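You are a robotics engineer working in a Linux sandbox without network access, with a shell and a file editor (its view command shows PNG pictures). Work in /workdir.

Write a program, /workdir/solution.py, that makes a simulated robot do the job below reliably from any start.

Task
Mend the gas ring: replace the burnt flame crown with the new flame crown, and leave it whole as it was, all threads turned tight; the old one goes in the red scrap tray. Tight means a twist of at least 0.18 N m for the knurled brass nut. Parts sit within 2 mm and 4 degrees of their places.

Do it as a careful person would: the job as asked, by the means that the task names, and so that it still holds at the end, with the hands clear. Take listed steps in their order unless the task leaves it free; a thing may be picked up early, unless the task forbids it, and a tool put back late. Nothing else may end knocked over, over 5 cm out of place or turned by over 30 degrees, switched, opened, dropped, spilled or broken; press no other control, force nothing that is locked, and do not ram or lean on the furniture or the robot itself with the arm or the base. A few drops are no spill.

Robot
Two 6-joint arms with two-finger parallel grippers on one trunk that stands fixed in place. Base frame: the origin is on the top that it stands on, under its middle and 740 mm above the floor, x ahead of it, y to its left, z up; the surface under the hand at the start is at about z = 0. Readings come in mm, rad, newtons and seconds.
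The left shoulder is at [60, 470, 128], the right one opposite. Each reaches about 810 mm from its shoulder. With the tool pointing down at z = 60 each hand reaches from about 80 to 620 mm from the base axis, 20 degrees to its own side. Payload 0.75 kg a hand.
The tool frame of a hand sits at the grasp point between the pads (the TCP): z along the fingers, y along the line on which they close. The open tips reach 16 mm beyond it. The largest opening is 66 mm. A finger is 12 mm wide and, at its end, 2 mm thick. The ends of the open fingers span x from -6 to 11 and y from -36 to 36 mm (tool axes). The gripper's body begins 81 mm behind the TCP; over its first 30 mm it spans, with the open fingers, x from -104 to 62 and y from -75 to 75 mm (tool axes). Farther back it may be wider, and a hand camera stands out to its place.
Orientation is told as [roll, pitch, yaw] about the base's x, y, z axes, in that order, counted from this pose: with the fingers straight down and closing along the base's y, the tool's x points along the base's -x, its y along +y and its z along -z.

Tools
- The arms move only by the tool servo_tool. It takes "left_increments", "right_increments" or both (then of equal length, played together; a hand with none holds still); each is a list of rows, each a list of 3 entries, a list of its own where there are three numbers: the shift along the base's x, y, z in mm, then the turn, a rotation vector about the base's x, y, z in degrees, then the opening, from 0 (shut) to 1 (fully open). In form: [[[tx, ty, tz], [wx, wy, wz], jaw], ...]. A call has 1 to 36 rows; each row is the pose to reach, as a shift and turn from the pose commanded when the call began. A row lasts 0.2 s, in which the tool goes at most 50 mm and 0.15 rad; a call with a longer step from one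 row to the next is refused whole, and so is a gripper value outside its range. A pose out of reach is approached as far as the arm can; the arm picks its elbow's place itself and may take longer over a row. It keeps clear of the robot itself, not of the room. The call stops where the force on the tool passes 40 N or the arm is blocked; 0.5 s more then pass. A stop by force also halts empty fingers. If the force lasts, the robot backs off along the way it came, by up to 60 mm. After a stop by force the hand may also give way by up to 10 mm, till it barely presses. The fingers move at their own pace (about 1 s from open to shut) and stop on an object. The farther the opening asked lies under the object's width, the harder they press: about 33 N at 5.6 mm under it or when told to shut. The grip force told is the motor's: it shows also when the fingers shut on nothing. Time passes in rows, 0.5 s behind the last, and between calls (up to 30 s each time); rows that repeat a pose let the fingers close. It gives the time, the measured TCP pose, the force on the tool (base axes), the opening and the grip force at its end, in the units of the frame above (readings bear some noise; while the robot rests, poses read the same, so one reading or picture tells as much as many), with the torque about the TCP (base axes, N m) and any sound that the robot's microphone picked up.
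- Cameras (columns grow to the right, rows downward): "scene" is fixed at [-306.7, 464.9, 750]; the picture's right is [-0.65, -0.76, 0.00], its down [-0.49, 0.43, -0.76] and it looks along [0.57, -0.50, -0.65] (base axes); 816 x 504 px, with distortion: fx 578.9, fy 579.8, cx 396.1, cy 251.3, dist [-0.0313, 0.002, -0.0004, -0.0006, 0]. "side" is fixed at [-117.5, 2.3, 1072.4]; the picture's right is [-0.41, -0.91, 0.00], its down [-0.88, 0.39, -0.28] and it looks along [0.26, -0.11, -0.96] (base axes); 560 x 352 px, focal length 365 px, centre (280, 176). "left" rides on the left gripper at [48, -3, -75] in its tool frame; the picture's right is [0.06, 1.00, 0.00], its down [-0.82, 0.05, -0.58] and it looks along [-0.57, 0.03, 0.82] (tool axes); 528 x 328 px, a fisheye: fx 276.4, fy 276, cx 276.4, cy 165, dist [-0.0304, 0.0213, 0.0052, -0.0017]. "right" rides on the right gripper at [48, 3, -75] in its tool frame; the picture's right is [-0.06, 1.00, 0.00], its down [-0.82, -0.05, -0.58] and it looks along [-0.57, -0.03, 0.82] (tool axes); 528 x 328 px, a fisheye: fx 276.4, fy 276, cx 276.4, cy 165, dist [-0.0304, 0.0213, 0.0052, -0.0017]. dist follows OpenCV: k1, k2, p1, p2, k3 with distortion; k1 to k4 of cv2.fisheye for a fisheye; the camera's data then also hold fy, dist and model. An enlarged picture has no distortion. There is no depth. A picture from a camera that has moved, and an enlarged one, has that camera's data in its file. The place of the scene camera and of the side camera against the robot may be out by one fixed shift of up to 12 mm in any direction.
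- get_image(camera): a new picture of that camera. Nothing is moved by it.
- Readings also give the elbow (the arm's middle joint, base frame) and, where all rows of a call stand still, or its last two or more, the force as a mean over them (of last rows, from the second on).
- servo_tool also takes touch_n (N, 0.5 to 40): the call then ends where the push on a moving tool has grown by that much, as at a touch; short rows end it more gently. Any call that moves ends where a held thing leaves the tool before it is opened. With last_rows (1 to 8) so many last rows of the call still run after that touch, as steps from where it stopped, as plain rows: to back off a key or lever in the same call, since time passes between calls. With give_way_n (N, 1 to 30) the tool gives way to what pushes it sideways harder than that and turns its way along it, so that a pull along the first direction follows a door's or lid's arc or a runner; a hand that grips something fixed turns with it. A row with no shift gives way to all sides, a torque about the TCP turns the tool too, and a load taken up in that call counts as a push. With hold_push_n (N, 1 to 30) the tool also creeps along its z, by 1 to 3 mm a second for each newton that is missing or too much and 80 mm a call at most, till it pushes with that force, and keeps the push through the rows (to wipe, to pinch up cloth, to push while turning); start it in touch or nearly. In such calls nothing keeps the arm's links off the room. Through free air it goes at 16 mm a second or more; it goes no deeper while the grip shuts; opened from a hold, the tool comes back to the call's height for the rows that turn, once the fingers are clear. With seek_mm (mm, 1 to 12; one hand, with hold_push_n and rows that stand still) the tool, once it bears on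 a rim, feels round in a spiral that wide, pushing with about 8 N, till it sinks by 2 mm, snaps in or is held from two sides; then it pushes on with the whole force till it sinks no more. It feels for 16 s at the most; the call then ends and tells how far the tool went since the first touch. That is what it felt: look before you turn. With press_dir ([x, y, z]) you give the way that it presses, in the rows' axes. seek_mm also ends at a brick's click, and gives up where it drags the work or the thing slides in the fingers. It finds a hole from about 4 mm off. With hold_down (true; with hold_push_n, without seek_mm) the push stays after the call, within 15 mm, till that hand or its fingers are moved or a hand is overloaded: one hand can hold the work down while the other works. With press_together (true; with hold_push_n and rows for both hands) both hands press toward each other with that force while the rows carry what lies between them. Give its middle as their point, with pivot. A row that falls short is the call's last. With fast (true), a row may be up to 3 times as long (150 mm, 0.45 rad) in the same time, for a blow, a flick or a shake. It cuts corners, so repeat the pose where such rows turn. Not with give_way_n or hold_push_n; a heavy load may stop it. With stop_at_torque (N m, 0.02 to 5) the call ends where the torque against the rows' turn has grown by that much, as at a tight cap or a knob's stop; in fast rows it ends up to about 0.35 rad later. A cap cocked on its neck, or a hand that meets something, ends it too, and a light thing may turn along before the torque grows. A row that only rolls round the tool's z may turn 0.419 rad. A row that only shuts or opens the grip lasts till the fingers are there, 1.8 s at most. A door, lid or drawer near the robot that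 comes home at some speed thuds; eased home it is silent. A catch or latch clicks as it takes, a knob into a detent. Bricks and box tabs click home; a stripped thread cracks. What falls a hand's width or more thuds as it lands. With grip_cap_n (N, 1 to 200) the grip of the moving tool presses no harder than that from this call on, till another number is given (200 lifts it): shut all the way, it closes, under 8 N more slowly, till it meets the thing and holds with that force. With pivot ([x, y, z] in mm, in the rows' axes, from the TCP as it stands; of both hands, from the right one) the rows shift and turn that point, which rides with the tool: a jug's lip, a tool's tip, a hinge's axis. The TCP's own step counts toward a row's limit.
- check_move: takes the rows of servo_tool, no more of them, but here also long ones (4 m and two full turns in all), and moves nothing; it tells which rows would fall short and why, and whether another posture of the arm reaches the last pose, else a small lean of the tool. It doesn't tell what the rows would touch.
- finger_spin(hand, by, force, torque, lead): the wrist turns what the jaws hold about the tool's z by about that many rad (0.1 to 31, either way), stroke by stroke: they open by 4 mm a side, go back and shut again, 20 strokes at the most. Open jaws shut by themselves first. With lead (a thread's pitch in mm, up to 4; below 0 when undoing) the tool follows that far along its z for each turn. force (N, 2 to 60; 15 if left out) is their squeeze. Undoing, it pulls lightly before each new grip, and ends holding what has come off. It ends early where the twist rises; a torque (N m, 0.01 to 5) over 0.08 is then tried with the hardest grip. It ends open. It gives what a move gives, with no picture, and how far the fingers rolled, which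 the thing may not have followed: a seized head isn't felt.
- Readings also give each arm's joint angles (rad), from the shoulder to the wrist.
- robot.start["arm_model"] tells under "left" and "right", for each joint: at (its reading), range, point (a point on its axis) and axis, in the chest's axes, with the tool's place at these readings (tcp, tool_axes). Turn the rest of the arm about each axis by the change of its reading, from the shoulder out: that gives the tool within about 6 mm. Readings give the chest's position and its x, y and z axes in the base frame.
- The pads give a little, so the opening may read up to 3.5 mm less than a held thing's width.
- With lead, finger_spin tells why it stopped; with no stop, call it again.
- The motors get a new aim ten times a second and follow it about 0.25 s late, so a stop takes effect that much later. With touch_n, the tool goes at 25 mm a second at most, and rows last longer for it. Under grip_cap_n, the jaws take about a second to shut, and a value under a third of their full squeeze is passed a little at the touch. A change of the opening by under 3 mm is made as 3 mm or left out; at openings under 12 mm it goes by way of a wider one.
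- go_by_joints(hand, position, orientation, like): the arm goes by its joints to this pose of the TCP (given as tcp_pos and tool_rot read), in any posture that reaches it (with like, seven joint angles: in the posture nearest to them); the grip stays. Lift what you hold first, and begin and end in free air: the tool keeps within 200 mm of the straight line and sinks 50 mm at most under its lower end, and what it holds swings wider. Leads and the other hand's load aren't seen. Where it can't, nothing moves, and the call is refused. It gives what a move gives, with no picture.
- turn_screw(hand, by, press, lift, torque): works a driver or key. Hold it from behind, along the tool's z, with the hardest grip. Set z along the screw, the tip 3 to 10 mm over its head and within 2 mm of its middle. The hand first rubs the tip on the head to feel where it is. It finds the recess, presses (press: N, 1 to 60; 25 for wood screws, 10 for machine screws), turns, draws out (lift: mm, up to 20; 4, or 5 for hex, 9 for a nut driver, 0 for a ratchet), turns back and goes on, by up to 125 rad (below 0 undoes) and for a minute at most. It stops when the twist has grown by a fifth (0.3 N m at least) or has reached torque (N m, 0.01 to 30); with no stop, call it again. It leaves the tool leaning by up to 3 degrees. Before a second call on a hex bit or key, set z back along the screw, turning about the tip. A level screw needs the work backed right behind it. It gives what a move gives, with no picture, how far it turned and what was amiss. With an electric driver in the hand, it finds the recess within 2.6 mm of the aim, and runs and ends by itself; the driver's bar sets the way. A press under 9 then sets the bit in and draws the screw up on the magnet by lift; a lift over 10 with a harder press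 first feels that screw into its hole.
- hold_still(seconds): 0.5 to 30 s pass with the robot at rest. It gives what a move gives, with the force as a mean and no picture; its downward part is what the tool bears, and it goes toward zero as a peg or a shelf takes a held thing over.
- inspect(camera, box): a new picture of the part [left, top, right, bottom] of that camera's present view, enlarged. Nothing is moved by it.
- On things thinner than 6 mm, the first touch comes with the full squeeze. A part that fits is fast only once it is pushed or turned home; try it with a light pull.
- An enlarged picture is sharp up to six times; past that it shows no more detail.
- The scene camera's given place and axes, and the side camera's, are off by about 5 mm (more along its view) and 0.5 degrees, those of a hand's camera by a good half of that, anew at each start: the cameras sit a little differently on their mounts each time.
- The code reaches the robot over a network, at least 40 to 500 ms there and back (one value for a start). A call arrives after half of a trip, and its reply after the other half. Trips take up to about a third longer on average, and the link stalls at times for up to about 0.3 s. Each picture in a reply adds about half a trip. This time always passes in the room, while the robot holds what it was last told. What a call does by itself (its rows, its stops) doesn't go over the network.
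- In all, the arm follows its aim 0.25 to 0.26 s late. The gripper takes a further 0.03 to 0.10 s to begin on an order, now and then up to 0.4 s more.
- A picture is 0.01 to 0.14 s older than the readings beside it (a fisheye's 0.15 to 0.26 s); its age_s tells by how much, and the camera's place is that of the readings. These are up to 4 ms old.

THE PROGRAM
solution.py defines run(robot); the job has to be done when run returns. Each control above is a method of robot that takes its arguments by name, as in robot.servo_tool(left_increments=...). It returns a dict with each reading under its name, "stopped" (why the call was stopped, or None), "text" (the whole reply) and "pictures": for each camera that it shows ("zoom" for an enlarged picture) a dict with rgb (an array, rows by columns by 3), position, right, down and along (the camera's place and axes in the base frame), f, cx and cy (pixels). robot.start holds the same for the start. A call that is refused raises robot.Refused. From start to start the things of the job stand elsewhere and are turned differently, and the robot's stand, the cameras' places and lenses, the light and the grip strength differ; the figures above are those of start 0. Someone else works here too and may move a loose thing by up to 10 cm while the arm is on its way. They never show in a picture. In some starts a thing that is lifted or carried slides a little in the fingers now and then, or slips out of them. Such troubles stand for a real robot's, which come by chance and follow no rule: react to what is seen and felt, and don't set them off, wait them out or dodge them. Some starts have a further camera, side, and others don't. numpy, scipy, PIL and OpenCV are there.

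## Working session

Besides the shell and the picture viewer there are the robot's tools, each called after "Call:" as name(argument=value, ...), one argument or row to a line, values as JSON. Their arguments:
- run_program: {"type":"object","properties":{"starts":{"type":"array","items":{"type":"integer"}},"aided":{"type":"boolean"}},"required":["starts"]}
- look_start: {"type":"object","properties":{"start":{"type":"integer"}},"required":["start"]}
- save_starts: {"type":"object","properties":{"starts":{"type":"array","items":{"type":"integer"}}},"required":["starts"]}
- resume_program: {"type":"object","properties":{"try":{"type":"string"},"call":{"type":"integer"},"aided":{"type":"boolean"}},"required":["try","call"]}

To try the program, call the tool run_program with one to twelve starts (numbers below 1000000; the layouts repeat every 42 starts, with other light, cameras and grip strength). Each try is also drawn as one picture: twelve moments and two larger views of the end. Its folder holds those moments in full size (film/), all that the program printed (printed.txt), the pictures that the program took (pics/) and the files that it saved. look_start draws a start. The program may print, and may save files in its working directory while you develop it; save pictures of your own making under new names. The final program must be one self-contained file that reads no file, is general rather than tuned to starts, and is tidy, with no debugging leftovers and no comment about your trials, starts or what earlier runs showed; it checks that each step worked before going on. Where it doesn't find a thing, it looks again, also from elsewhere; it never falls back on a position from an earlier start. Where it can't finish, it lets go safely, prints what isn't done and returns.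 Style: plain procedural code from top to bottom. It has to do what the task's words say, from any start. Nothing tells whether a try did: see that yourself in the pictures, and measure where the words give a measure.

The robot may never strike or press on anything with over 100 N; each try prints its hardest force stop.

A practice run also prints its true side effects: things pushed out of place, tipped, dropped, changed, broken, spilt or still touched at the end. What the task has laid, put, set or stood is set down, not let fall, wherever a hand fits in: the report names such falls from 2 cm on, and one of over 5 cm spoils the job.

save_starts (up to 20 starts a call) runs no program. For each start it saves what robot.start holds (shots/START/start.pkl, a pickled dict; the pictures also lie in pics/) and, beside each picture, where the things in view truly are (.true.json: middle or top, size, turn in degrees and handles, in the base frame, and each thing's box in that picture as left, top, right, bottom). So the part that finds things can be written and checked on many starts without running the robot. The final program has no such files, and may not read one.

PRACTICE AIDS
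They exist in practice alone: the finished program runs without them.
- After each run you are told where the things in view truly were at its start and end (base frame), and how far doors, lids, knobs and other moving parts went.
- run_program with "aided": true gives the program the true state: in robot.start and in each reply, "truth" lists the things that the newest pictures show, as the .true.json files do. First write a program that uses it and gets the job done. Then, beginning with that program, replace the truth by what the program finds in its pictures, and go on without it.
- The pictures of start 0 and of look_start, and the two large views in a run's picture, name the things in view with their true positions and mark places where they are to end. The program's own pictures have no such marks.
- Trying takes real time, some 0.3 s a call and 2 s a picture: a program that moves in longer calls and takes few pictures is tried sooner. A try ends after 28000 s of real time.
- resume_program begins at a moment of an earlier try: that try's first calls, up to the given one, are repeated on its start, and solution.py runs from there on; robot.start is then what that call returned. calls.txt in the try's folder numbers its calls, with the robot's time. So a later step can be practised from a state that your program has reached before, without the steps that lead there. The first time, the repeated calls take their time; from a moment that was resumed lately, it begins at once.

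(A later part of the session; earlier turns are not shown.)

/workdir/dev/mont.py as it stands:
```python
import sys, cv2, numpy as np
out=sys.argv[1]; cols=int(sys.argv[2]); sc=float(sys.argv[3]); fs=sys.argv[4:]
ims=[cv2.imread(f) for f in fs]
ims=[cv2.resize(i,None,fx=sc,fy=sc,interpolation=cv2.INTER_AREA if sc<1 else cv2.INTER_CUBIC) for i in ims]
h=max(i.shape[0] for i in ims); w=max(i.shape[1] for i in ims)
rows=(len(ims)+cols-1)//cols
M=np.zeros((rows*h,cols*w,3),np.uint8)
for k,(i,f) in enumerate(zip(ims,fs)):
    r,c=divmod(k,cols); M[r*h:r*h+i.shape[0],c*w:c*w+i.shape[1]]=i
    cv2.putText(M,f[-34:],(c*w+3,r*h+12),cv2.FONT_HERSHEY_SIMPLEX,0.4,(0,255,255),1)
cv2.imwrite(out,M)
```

View /workdir/dev/m1.png

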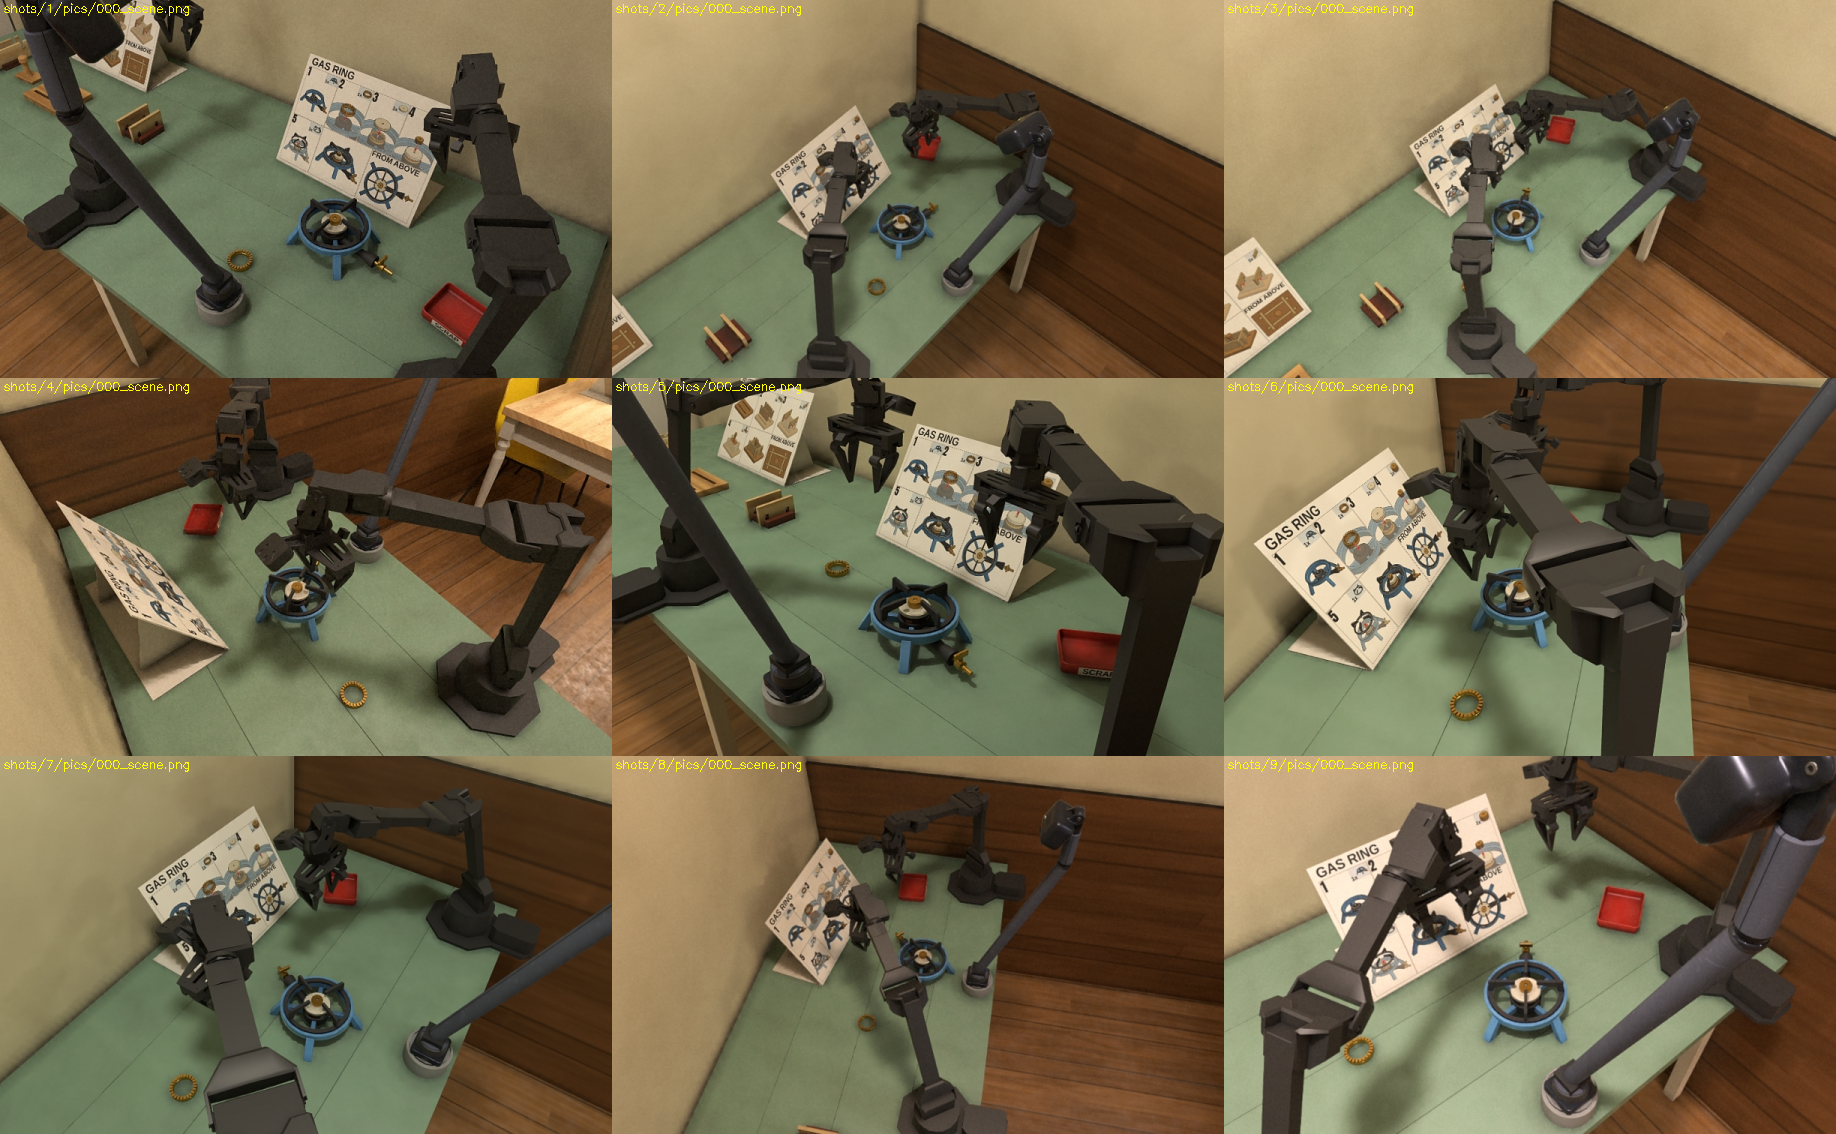

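```bash
cd /workdir; cat > dev/table.py <<'E'
import pickle, json, glob
for s in range(30):
    st=pickle.load(open(f'shots/{s}/start.pkl','rb'))
    th={}
    for f in glob.glob(f'shots/{s}/pics/*.true.json'):
        for t in json.load(open(f))['things']: th[t['name']]=t
    g=lambda n:(th[n]['centre'][:2]+[th[n]['yaw']]) if n in th else None
    I=lambda v:[int(x) for x in v] if v is not None else None
    print(s, 'ring',I(g('pan support')),'new',I(g('new flame crown')),'tray',I(g('red scrap tray')),'leaf',I(g('leaflet')),'blk',I(g('draining block')),'side',I(st['pictures']['side']['position']) if 'side' in st['pictures'] else None, int(st['pictures']['scene']['f']), int(st['pictures']['left']['f']), [n for n in th if n not in ('pan support','new flame crown','red scrap tray','leaflet','draining block','scrap','burnt flame crown','cast iron gas ring','enamel burner cap','knurled brass nut','short mould end')])
E
python3 dev/table.py
cat > solution.py <<'E'
import numpy as np, cv2
def run(robot):
    def z(cam, box):
        r = robot.inspect(camera=cam, box=box)
        p = r['pictures']['zoom']
        print({k:(v if k!='rgb' else v.shape) for k,v in p.items()})
    z('scene',[360,60,600,240])
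    z('scene',[370,70,490,160])
    z('scene',[460,110,590,230])
    z('scene',[365,160,490,250])
    z('scene',[440,190,580,300])
    z('scene',[370,255,540,385])
    z('scene',[400,260,500,330])
    print(robot.start['truth'])
E
```

```text
0 ring [287, -21, -117] new [196, 329, 173] tray [304, -487, -72] leaf [534, -191, -88] blk None side [-117, 2, 1072] 578 276 []
1 ring [286, -91, -98] new [109, 45, 32] tray [260, -417, -100] leaf [532, -10, -93] blk [310, 610, -90] side [-114, 194, 1121] 654 276 []
2 ring [267, -26, -98] new [176, 185, -41] tray [491, -404, -62] leaf [559, 15, -82] blk None side [117, -318, 1037] 668 276 []
3 ring [265, 102, -62] new [213, 369, -106] tray [461, -372, -63] leaf [574, 25, -87] blk None side [26, 13, 1091] 668 276 []
4 ring [277, 59, -145] new [311, 325, 26] tray [331, -389, -126] leaf [598, -120, -83] blk None side [-328, 539, 503] 498 276 []
5 ring [262, -21, -103] new [307, 263, 130] tray [434, -307, -57] leaf [575, 110, -92] blk None side [-90, -152, 1328] 668 276 []
6 ring [293, 17, -93] new [319, 269, -146] tray [266, -338, -54] leaf [614, 35, -90] blk None side [103, -83, 1029] 550 276 []
7 ring [256, 44, -24] new [400, 341, 125] tray [431, -402, -65] leaf [618, -91, -90] blk None side [6, -324, 1048] 573 276 []
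8 ring [189, -37, -44] new [324, 211, 53] tray [292, -403, -85] leaf [569, -122, -99] blk None side [-259, 591, 358] 668 276 []
9 ring [208, -67, -39] new [326, 252, 57] tray [287, -430, -54] leaf [516, -34, -89] blk None side [-12, -414, 1025] 668 276 []
10 ring [301, -18, -123] new [175, 206, -48] tray [238, -374, -75] leaf [589, -185, -88] blk [360, 510, -90] side [-133, 97, 1330] 607 276 []
11 ring [215, -29, -84] new [271, 281, -4] tray [407, -502, -55] leaf [594, -178, -84] blk None side [35, -89, 1100] 668 276 []
12 ring [248, 56, -64] new [363, 305, -120] tray [234, -285, -94] leaf [565, -135, -88] blk None side [-120, -13, 1357] 561 276 []
13 ring [243, -89, -52] new [359, 280, 157] tray [250, -422, -108] leaf [571, 31, -83] blk None side [31, 142, 1044] 668 276 []
14 ring [262, 19, -68] new [196, 410, 12] tray [241, -357, -107] leaf [561, -92, -79] blk None side [-175, -255, 1365] 497 276 []
15 ring [249, -17, -77] new [512, 239, -96] tray [388, -354, -93] leaf [609, -62, -88] blk None side [396, 19, 1091] 668 276 []
16 ring [310, 2, -135] new [491, 395, -104] tray [226, -339, -59] leaf [603, -74, -91] blk None side [-150, -182, 1439] 668 276 []
17 ring [218, -30, -50] new [297, 404, 39] tray [229, -427, -85] leaf [608, -48, -85] blk None side [-57, -372, 1405] 510 276 []
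18 ring [247, 15, -99] new [419, 312, -106] tray [309, -373, -113] leaf [594, -117, -84] blk None side [307, 7, 1107] 668 276 []
19 ring [333, -64, -119] new [275, 178, 151] tray [295, -396, -60] leaf [586, -155, -88] blk None side [16, -106, 989] 668 276 []
20 ring [231, 53, -70] new [212, 215, 171] tray [323, -348, -107] leaf [575, -7, -91] blk None side [-86, -322, 1319] 582 276 []
21 ring [272, 77, -137] new [329, 287, 32] tray [338, -421, -67] leaf [529, -63, -88] blk None side [2, -167, 1069] 668 276 []
22 ring [219, 20, -61] new [309, 202, 67] tray [298, -266, -85] leaf [527, -40, -83] blk None side [-685, 631, 442] 668 276 []
23 ring [254, 73, -128] new [264, 316, 33] tray [243, -349, -70] leaf [512, -127, -84] blk None side [16, -290, 1007] 663 276 []
24 ring [212, -16, -33] new [295, 339, 34] tray [256, -308, -94] leaf [577, 99, -89] blk None side [-87, -52, 1371] 668 276 []
25 ring [288, 67, -95] new [309, 241, 109] tray [318, -347, -114] leaf [580, 92, -101] blk None side [584, 55, 1361] 640 276 []
26 ring [277, 95, -59] new [434, 347, 59] tray [265, -412, -97] leaf [580, 62, -84] blk None side [431, 33, 1482] 668 276 []
27 ring [256, -73, -36] new [271, 300, -124] tray [361, -422, -116] leaf [606, -30, -96] blk None side [63, -108, 1083] 668 276 []
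28 ring [320, 51, -71] new [416, 393, -75] tray [227, -388, -56] leaf [583, -135, -91] blk None side [295, 17, 1155] 575 276 []
29 ring [333, -111, -106] new [362, 368, 100] tray [378, -397, -67] leaf [579, 7, -92] blk None side [-94, 5, 1407] 668 276 []
```

Call:
run_program(
  starts=[1],
  aided=true,
)

```text
start 1: the program ran to its end; ended at 2 s after 7 calls; force stops 0; side effects: none; picture: runs/003_start1/film.png
truly, at the start (base frame, mm): cast iron gas ring middle [280.0, -131.0, 41.0], turned -98.0 degrees; new flame crown middle [109.0, 45.0, 7.0], turned 32.0 degrees; enamel burner cap middle [286.0, -91.0, 65.0], turned -98.0 degrees; pan support middle [286.0, -91.0, 75.0], turned -98.0 degrees; knurled brass nut middle [286.0, -91.0, 76.0], turned -98.0 degrees; burnt flame crown middle [286.0, -91.0, 53.0], turned -98.0 degrees; scrap top [260.0, -417.0, 4.0], turned -100.0 degrees; short mould end middle [310.0, 582.0, 35.0], turned 0.0 degrees; red scrap tray middle [260.0, -417.0, 13.0], turned -100.0 degrees; short mould end middle [310.0, 638.0, 35.0], turned 0.0 degrees; draining block middle [310.0, 610.0, 10.0], turned -90.0 degrees; leaflet middle [532.0, -10.0, 133.0], turned -93.0 degrees
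truly, at the end (base frame, mm): cast iron gas ring middle [280.0, -131.0, 41.0], turned -98.0 degrees; new flame crown middle [109.0, 45.0, 7.0], turned 32.0 degrees; enamel burner cap middle [286.0, -91.0, 65.0], turned -98.0 degrees; pan support middle [286.0, -91.0, 75.0], turned -98.0 degrees; knurled brass nut middle [286.0, -91.0, 76.0], turned -98.0 degrees; burnt flame crown middle [286.0, -91.0, 53.0], turned -98.0 degrees; scrap top [260.0, -417.0, 4.0], turned -100.0 degrees; short mould end middle [310.0, 582.0, 35.0], turned 0.0 degrees; red scrap tray middle [260.0, -417.0, 13.0], turned -100.0 degrees; short mould end middle [310.0, 638.0, 35.0], turned 0.0 degrees; draining block middle [310.0, 610.0, 10.0], turned -90.0 degrees; leaflet middle [532.0, -10.0, 133.0], turned -93.0 degrees
788]), 'f': 3664.1, 'cx': 231.9, 'cy': 510.5, 'age_s': 0.12, 'rgb': (504, 816, 3)}
{'position': array([-384.4, -470.5,  880.1]), 'right': array([ 0.5888, -0.8082,  0.    ]), 'down': array([-0.5486, -0.3997, -0.7343]), 'along': array([ 0.5935,  0.4324, -0.6788]), 'f': 2992.1, 'cx': -113.7, 'cy': 280.5, 'age_s': 0.135, 'rgb': (504, 816, 3)}
{'position': array([-384.4, -470.5,  880.1]), 'right': array([ 0.5888, -0.8082,  0.    ]), 'down': array([-0.5486, -0.3997, -0.7343]), 'along': array([ 0.5935,  0.4324, -0.6788]), 'f': 2531.7, 'cx': 179.3, 'cy': -14.4, 'age_s': 0.131, 'rgb': (504, 816, 3)}
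{'position': array([-384.4, -470.5,  880.1]), 'right': array([ 0.5888, -0.8082,  0.    ]), 'down': array([-0.5486, -0.3997, -0.7343]), 'along': array([ 0.5935,  0.4324, -0.6788]), 'f': 4714.2, 'cx': 19.3, 'cy': -62.9, 'age_s': 0.133, 'rgb': (504, 816, 3)}
[{'name': 'cast iron gas ring', 'centre': [280.0, -131.0, 41.0], 'size': [252.0, 171.0, 81.0], 'yaw': -98.0, 'tilt': 0, 'foot_top_z': [0.0, 81.0]}, {'name': 'new flame crown', 'centre': [109.0, 45.0, 7.0], 'size': [56.0, 56.0, 14.0], 'yaw': 32.0, 'tilt': 0, 'foot_top_z': [0.0, 14.0]}, {'name': 'enamel burner cap', 'centre': [286.0, -91.0, 65.0], 'size': [60.0, 60.0, 9.0], 'yaw': -98.0, 'tilt': 0, 'foot_top_z': [60.0, 69.0]}, {'name': 'pan support', 'centre': [286.0, -91.0, 75.0], 'size': [150.0, 150.0, 38.0], 'yaw': -98.0, 'tilt': 0, 'foot_top_z': [56.0, 94.0]}, {'name': 'knurled brass nut', 'centre': [286.0, -91.0, 76.0], 'size': [26.0, 26.0, 13.0], 'yaw': -98.0, 'tilt': 0, 'foot_top_z': [69.0, 82.0]}, {'name': 'burnt flame crown', 'centre': [286.0, -91.0, 53.0], 'size': [56.0, 56.0, 14.0], 'yaw': -98.0, 'tilt': 0, 'foot_top_z': [46.0, 60.0]}, {'name': 'scrap', 'top': [260.0, -417.0, 4.0], 'size': [124.0, 94.0], 'yaw': -100.0}, {'name': 'short mould end', 'centre': [310.0, 582.0, 35.0], 'size': [112.0, 10.0, 53.0], 'yaw': 0.0, 'tilt': 0, 'foot_top_z': [8.0, 61.0]}, {'name': 'red scrap tray', 'centre': [260.0, -417.0, 13.0], 'size': [130.0, 100.0, 25.0], 'yaw': -100.0, 'tilt': 0, 'foot_top_z': [0.0, 25.0]}, {'name': 'short mould end', 'centre': [310.0, 638.0, 35.0], 'size': [112.0, 10.0, 53.0], 'yaw': 0.0, 'tilt': 0, 'foot_top_z': [8.0, 61.0]}, {'name': 'draining block', 'centre': [310.0, 610.0, 10.0], 'size': [100.0, 90.0, 20.0], 'yaw': -90.0, 'tilt': 0, 'foot_top_z': [0.0, 20.0]}, {'name': 'leaflet', 'centre': [532.0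, -10.0, 133.0], 'size': [420.0, 193.0, 265.0], 'yaw': -93.0, 'tilt': 0, 'foot_top_z': [0.0, 265.0]}]
```

```bash
cd /workdir; ls -R runs/003_start1 | head -40; cat runs/003_start1/calls.txt; python3 dev/mont.py dev/m1.png 2 1 $(ls runs/003_start1/pics/*zoom*.png | head -6)
```

```text
runs/003_start1:
calls.txt
film
film.png
pics
printed.txt
solution.py

runs/003_start1/film:
00_0s.png
01_0s.png
02_0s.png
03_0s.png
04_0s.png
05_0s.png
06_2s.png
07_2s.png
08_2s.png
09_2s.png
10_2s.png
11_2s.png

runs/003_start1/pics:
000_left.json
000_left.png
000_right.json
000_right.png
000_scene.json
000_scene.png
000_side.json
000_side.png
001_zoom.json
001_zoom.png
002_zoom.json
002_zoom.png
003_zoom.json
003_zoom.png
004_zoom.json
004_zoom.png
005_zoom.json
1 0.1 s inspect
2 0.4 s inspect
3 0.6 s inspect
4 0.9 s inspect
5 1.1 s inspect
6 1.4 s inspect
7 1.6 s inspect
```

View /workdir/dev/m1.png

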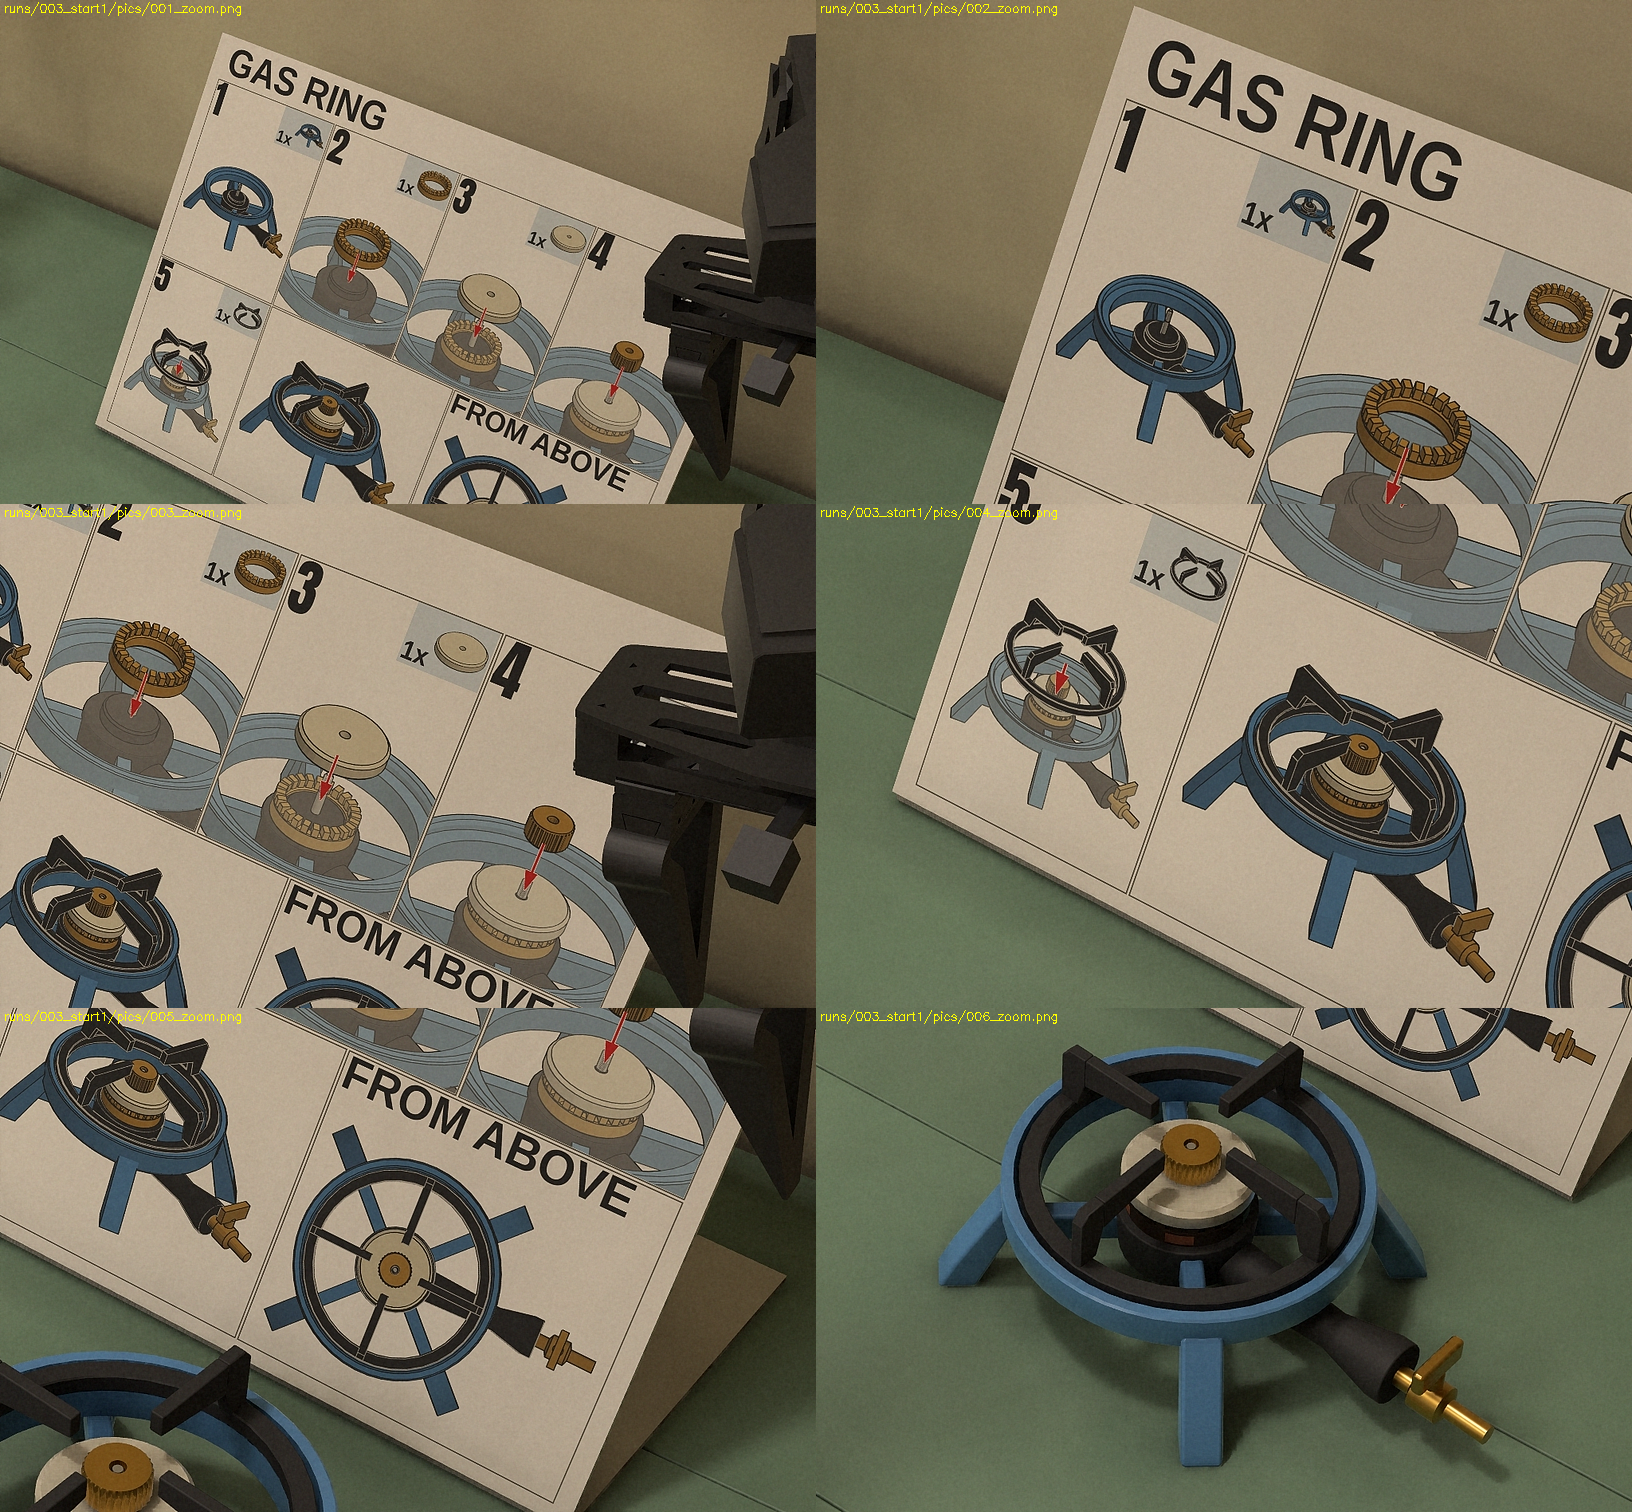

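```bash
cd /workdir; cat > solution.py <<'E'
import numpy as np, cv2, time
from scipy.spatial.transform import Rotation as Rot
def run(robot):
    def show(r, h='left'):
        print(round(r['time_s'],1), r[h+'_tcp_pos'], r[h+'_tool_rot'], r[h+'_wrist_force'], r[h+'_width'], r['stopped'], list(r['pictures']))
    r = robot.start
    show(r)
    t0=time.time()
    r = robot.servo_tool(right_increments=[[[0,-20*k,5*k],[0,0,0],1] for k in range(1,6)])
    print(time.time()-t0)
    print({k:v for k,v in r.items() if k not in('pictures','truth')})
    c = np.array([t for t in robot.start['truth'] if t['name']=='knurled brass nut'][0]['centre'])
    d = c+[0,0,110]-np.array(r['left_tcp_pos'])+[-60,0,0]
    r = robot.servo_tool(left_increments=[[list(d*k/8),[0,0,0],1] for k in range(1,9)])
    show(r)
    r = robot.get_image(camera='left'); print(r['text']); print(r.keys())
    r = robot.servo_tool(left_increments=[[[0,0,0],[0,0,0],1]]); show(r)
    r = robot.servo_tool(left_increments=[[[0,0,0],[0,0,0],1]]); show(r)
    for i in range(6):
        r = robot.servo_tool(left_increments=[[[1,0,0],[0,0,0],1]]); show(r)
    for i in range(6):
        r = robot.servo_tool(left_increments=[[[-1,0,0],[0,0,0],1]]); show(r)
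    r = robot.servo_tool(left_increments=[[[12*k,0,-12*k],[0,0,0],1] for k in range(1,6)]); show(r)
    r = robot.get_image(camera='left')
    r = robot.inspect(camera='left', box=[0,0,528,328]); print({k:(v if k!='rgb' else v.shape) for k,v in r['pictures']['zoom'].items()})
    r = robot.inspect(camera='left', box=[140,0,404,164]); print({k:(v if k!='rgb' else v.shape) for k,v in r['pictures']['zoom'].items()})
    r = robot.inspect(camera='left', box=[140,90,228,145]); print({k:(v if k!='rgb' else v.shape) for k,v in r['pictures']['zoom'].items()})
    print(r['text'])
    r = robot.servo_tool(left_increments=[[[0,0,0],[0,0,0],0.4]]); show(r)
    r = robot.get_image(camera='left')
    r = robot.servo_tool(left_increments=[[[0,0,0],[0,0,0],0.0]]); show(r)
    r = robot.get_image(camera='left')
    r = robot.inspect(camera='scene', box=[280,140,480,330])
    r = robot.check_move(left_increments=[[[0,0,0],[0,0,90],0.0],[[0,0,0],[0,0,179],0.0],[[500,0,0],[0,0,0],0.0]]); print(r)
E
```

```text
(no output)
```

Call:
run_program(
  starts=[0],
  aided=true,
)

```text
start 0: the program ran to its end; ended at 19 s after 28 calls; force stops 0; side effects: none; picture: runs/004_start0/film.png
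truly, at the start (base frame, mm): cast iron gas ring middle [268.0, -57.0, 41.0], turned -117.0 degrees; new flame crown middle [196.0, 329.0, 7.0], turned 173.0 degrees; enamel burner cap middle [287.0, -21.0, 65.0], turned -117.0 degrees; pan support middle [287.0, -21.0, 75.0], turned -117.0 degrees; knurled brass nut middle [287.0, -21.0, 76.0], turned -117.0 degrees; burnt flame crown middle [287.0, -21.0, 53.0], turned -117.0 degrees; scrap top [304.0, -487.0, 4.0], turned -72.0 degrees; leaflet middle [534.0, -191.0, 133.0], turned -88.0 degrees; red scrap tray middle [304.0, -487.0, 13.0], turned -72.0 degrees
truly, at the end (base frame, mm): cast iron gas ring middle [268.0, -57.0, 41.0], turned -117.0 degrees; new flame crown middle [196.0, 329.0, 7.0], turned 173.0 degrees; enamel burner cap middle [287.0, -21.0, 65.0], turned -117.0 degrees; pan support middle [287.0, -21.0, 75.0], turned -117.0 degrees; knurled brass nut middle [287.0, -21.0, 76.0], turned -117.0 degrees; burnt flame crown middle [287.0, -21.0, 53.0], turned -117.0 degrees; scrap top [304.0, -487.0, 4.0], turned -72.0 degrees; leaflet middle [534.0, -191.0, 133.0], turned -88.0 degrees; red scrap tray middle [304.0, -487.0, 13.0], turned -72.0 degrees
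]), 'down': array([0.8203, 0.0376, 0.5706]), 'along': array([ 0.5693,  0.0404, -0.8211]), 'f': 123.1, 'cx': 263.8, 'cy': 263.8, 'age_s': 0.221, 'rgb': (528, 528, 3)}
{'position': array([238.2, -20.9, 204.3]), 'right': array([-0.054 ,  0.9985,  0.0117]), 'down': array([0.8203, 0.0376, 0.5706]), 'along': array([ 0.5693,  0.0404, -0.8211]), 'f': 433.7, 'cx': 274.5, 'cy': 431.0, 'age_s': 0.235, 'rgb': (528, 528, 3)}
{'position': array([238.2, -20.9, 204.2]), 'right': array([-0.054 ,  0.9985,  0.0117]), 'down': array([0.8203, 0.0376, 0.5706]), 'along': array([ 0.5693,  0.0404, -0.8211]), 'f': 1385.9, 'cx': 773.7, 'cy': 527.8, 'age_s': 0.248, 'rgb': (528, 528, 3)}
5.01 times; it has an f, cx and cy of its own
17.4 [284.5, -17.9, 129.7] [0.012, 0.007, -0.005] [-0.4, 2.4, 0.3] 26.0 None []
18.6 [284.8, -18.1, 128.7] [0.01, 0.005, -0.004] [-1.0, -0.8, 0.3] 0.0 None []
{'stopped': None, 'text': 'left hand would fall short: row 2, 3 (row 2: joint 6 at its end (1 is at the shoulder); short by 2.0 mm and 1.187 rad; no clear posture reaches the last pose from here)', 'left hand would fall short': 'row 2, 3 (row 2: joint 6 at its end (1 is at the shoulder); short by 2.0 mm and 1.187 rad; no clear posture reaches the last pose from here)', 'truth': [{'name': 'cast iron gas ring', 'centre': [268.0, -57.0, 41.0], 'size': [252.0, 171.0, 81.0], 'yaw': -117.0, 'tilt': 0, 'foot_top_z': [0.0, 81.0]}, {'name': 'new flame crown', 'centre': [196.0, 329.0, 7.0], 'size': [56.0, 56.0, 14.0], 'yaw': 173.0, 'tilt': 0, 'foot_top_z': [0.0, 14.0]}, {'name': 'enamel burner cap', 'centre': [287.0, -21.0, 65.0], 'size': [60.0, 60.0, 9.0], 'yaw': -117.0, 'tilt': 0, 'foot_top_z': [60.0, 69.0]}, {'name': 'pan support', 'centre': [287.0, -21.0, 75.0], 'size': [150.0, 150.0, 38.0], 'yaw': -117.0, 'tilt': 0, 'foot_top_z':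 [56.0, 94.0]}, {'name': 'knurled brass nut', 'centre': [287.0, -21.0, 76.0], 'size': [26.0, 26.0, 13.0], 'yaw': -117.0, 'tilt': 0, 'foot_top_z': [69.0, 82.0]}, {'name': 'burnt flame crown', 'centre': [287.0, -21.0, 53.0], 'size': [56.0, 56.0, 14.0], 'yaw': -117.0, 'tilt': 0, 'foot_top_z': [46.0, 60.0]}, {'name': 'scrap', 'top': [304.0, -487.0, 4.0], 'size': [124.0, 94.0], 'yaw': -72.0}, {'name': 'leaflet', 'centre': [534.0, -191.0, 133.0], 'size': [420.0, 193.0, 265.0], 'yaw': -88.0, 'tilt': 0, 'foot_top_z': [0.0, 265.0]}, {'name': 'red scrap tray', 'centre': [304.0, -487.0, 13.0], 'size': [130.0, 100.0, 25.0], 'yaw': -72.0, 'tilt': 0, 'foot_top_z': [0.0, 25.0]}], 'pictures': {}}
```

```bash
cd /workdir; cut -c1-1500 runs/004_start0/printed.txt | head -40; ls runs/004_start0/pics;  python3 dev/mont.py dev/m1.png 3 1 $(ls runs/004_start0/pics/*.png | tail -n +5)
```

```text
0.0 [345.7, 70.5, 238.1] [0.019, 0.014, -0.005] [-0.4, 0.1, 0.6] 65.9 None ['scene', 'right', 'left', 'side']
0.8447189331054688
{'stopped': None, 'text': "time_s: 1.6\nleft_tcp_pos: [345.8, 70.2, 238.0]\nleft_tool_rot: [0.017, 0.014, -0.005]\nleft_wrist_force: [2.9, -4.1, 2.0]\nleft_moment: [0.05, 0.01, -0.01]\nleft_width: 65.9\nleft_grasp_force: 0.0\nleft_joint angles: [0.949, 0.553, 0.0, 0.73, 0.002, 1.881, 0.942]\nleft_elbow: [181.0, 300.9, 351.9]\nright_tcp_pos: [392.7, -366.4, 264.4]\nright_tool_rot: [-0.003, 0.021, 0.0]\nright_wrist_force: [3.9, 1.7, 2.3]\nright_moment: [0.03, -0.06, -0.02]\nright_width: 65.9\nright_grasp_force: 0.0\nright_joint angles: [0.3, -0.016, 0.0, 1.47, 0.003, 1.709, 0.3]\nright_elbow: [112.0, -454.0, 429.1]\nright joints allow a turn about the tool's z of: [2.618, -3.316]\nchest position: [-0.1, 0.2, 127.9]\nchest axes: [[1.0, 0.0, 0.0], [0.0, 1.0, 0.0], [0.0, 0.0, 1.0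]]", 'time_s': 1.6, 'left_tcp_pos': [345.8, 70.2, 238.0], 'left_tool_rot': [0.017, 0.014, -0.005], 'left_wrist_force': [2.9, -4.1, 2.0], 'left_moment': [0.05, 0.01, -0.01], 'left_width': 65.9, 'left_grasp_force': 0.0, 'left_joint angles': [0.949, 0.553, 0.0, 0.73, 0.002, 1.881, 0.942], 'left_elbow': [181.0, 300.9, 351.9], 'right_tcp_pos': [392.7, -366.4, 264.4], 'right_tool_rot': [-0.003, 0.021, 0.0], 'right_wrist_force': [3.9, 1.7, 2.3], 'right_moment': [0.03, -0.06, -0.02], 'right_width': 65.9, 'right_grasp_force': 0.0, 'right_joint angles': [0.3, -0.016, 0.0, 1.47, 0.003, 1.709, 0.3], 'right_elbow': [112.0, -454.0, 429.1], "right joints allow a turn about the tool's z of": [2.618, -3.316], 'chest positi
3.7 [228.7, -16.5, 187.8] [0.021, 0.009, -0.009] [-2.6, 7.6, -2.5] 65.9 None []
taken
dict_keys(['stopped', 'text', 'taken', 'truth', 'pictures'])
4.5 [228.8, -16.8, 188.0] [0.019, 0.007, -0.009] [-1.8, 7.6, -3.0] 65.9 None []
5.3 [228.8, -16.9, 188.0] [0.019, 0.007, -0.009] [-1.2, 7.4, -2.9] 65.9 None []
6.0 [228.8, -17.0, 188.1] [0.019, 0.007, -0.009] [-1.5, 6.4, -3.5] 65.9 None []
6.8 [228.7, -17.3, 188.0] [0.019, 0.007, -0.009] [-1.5, 6.8, -2.9] 65.9 None []
7.5 [228.8, -17.7, 187.2] [0.021, 0.009, -0.009] [-2.6, 8.8, -2.8] 65.9 None []
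8.3 [229.1, -18.2, 187.4] [0.019, 0.007, -0.009] [-2.2, 8.7, -1.7] 65.9 None []
9.0 [229.3, -18.5, 187.8] [0.019, 0.007, -0.009] [-3.1, 7.8, -2.6] 65.9 None []
9.8 [229.3, -18.4, 187.8] [0.019, 0.007, -0.009] [-2.2, 7.4, -3.1] 65.9 None []
10.5 [229.4, -18.5, 187.9] [0.019, 0.007, -0.009] [-2.8, 6.1, -2.3] 65.9 None []
11.3 [229.5, -18.7, 187.9] [0.019, 0.007, -0.009] [-1.2, 1.8, -0.1] 65.9 None []
12.0 [229.5, -18.7, 187.9] [0.018, 0.007, -0.009] [-2.5, 6.8, -2.0] 65.9 None []
12.8 [229.6, -19.5, 186.1] [0.016, 0.005, -0.009] [1.6, -4.2, 2.5] 65.9 None []
13.6 [229.4, -19.3, 185.0] [0.018, 0.007, -0.007] [0.5, -2.1, 1.2] 65.9 None []
14.4 [229.0, -19.1, 185.0] [0.019, 0.007, -0.005] [-0.7, -0.9, 0.5] 65.9 None []
15.9 [284.3, -17.7, 130.1] [0.012, 0.007, -0.003] [-1.2, 2.1, 0.0] 65.9 None []
{'position': array([238.1, -20.9, 204.3]), 'right': array([-0.054 ,  0.9985,  0.0116]), 'down': array([0.8203, 0.0376, 0.5706]), 'along': array([ 0.5693,  0.0404, -0.8211]), 'f': 123.1, 'cx': 263.8, 'cy': 263.8, 'age_s': 0.221, 'rgb': (528, 528, 3)}
{'position': array([238.2, -20.9, 204.3]), 'right': array([-0.054 ,  0.9985,  0.0117]), 'down': array([0.8203, 0.0376, 0.5706]), 'along': array([ 0.5693,  0.0404, -0.8211]), 'f': 433.7, 'cx': 274.5, 'cy': 431.0, 'age_s': 0.235, 'rgb': (528, 528, 3)}
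{'position': array([238.2, -20.9, 204.2]), 'right': array([-0.054 ,  0.9985,  0.0117]), 'down': array([0.8203, 0.0376, 0.5706]), 'along': array([ 0.5693,  0.0404, -0.8211]), 'f': 1385.9, 'cx': 773.7, 'cy': 527.8, 'age_s': 0.248, 'rgb': (528, 528, 3)}
5.01 times; it has an f, cx and cy of its own
17.4 [284.5, -17.9, 129.7] [0.012, 0.007, -0.005] [-0.4, 2.4, 0.3] 26.0 None []
18.6 [284.8, -18.1, 128.7] [0.01, 0.005, -0.004] [-1.0, -0.8, 0.3] 0.0 None []
{'stopped': None, 'text': 'left hand would fall short: row 2, 3 (row 2: joint 6 at its end (1 is at the shoulder); short by 2.0 mm and 1.187 rad; no clear posture reaches the last pose from here)', 'left hand would fall short': 'row 2, 3 (row 2: joint 6 at its end (1 is at the shoulder); short by 2.0 mm and 1.187 rad; no clear posture reaches the last pose from here)', 'truth': [{'name': 'cast iron gas ring', 'centre': [268.0, -57.0, 41.0], 'size': [252.0, 171.0, 81.0], 'yaw': -117.0, 'tilt': 0, 'foot_top_z': [0.0, 81.0]}, {'name': 'new flame crown', 'centre': [196.0, 329.0, 7.0], 'size': [56.0, 56.0, 14.0], 'yaw': 173.0, 'tilt': 0, 'foot_top_z': [0.0, 14.0]}, {'name': 'enamel burner cap', 'centre': [287.0, -21.0, 65.0], 'size': [60.0, 60.0, 9.0], 'yaw': -117.0, 'tilt': 0, 'foot_top_z': [60.0, 69.0]}, {'name': 'pan support', 'centre': [287.0, -21.0, 75.0], 'size': [150.0, 150.0, 38.0], 'yaw': -117.0, 'tilt': 0, 'foot_top_z': [56.0, 94.0]}, {'name': 'knurled brass nut', 'centre': [287.0, -21.0, 76.0], 'size': [26.0, 26.0, 13.0], 'yaw': -117.0, 'tilt': 0, 'foot_top_z': [69.0, 82.0]}, {'name': 'burnt flame crown', 'centre': [287.0, -21.0, 53.0], 'size': [56.0, 56.0, 14.0], 'yaw': -117.0, 'tilt': 0, 'foot_top_z': [46.0, 60.0]}, {'name': 'scrap', 'top': [304.0, -487.0, 4.0], 'size': [124.0, 94.0], 'yaw': -72.0}, {'name': 'leaflet',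 'centre': [534.0, -191.0, 133.0], 'size': [420.0, 193.0, 265.0], 'yaw': -88.0, 'tilt': 0, 'foot_top_z': [0.0, 265.0]}, {'name': 'red scrap tray', 'cent
000_left.json
000_left.png
000_right.json
000_right.png
000_scene.json
000_scene.png
000_side.json
000_side.png
003_left.json
003_left.png
022_left.json
022_left.png
023_zoom.json
023_zoom.png
024_zoom.json
024_zoom.png
025_zoom.json
025_zoom.png
027_left.json
027_left.png
029_left.json
029_left.png
030_zoom.json
030_zoom.png
```

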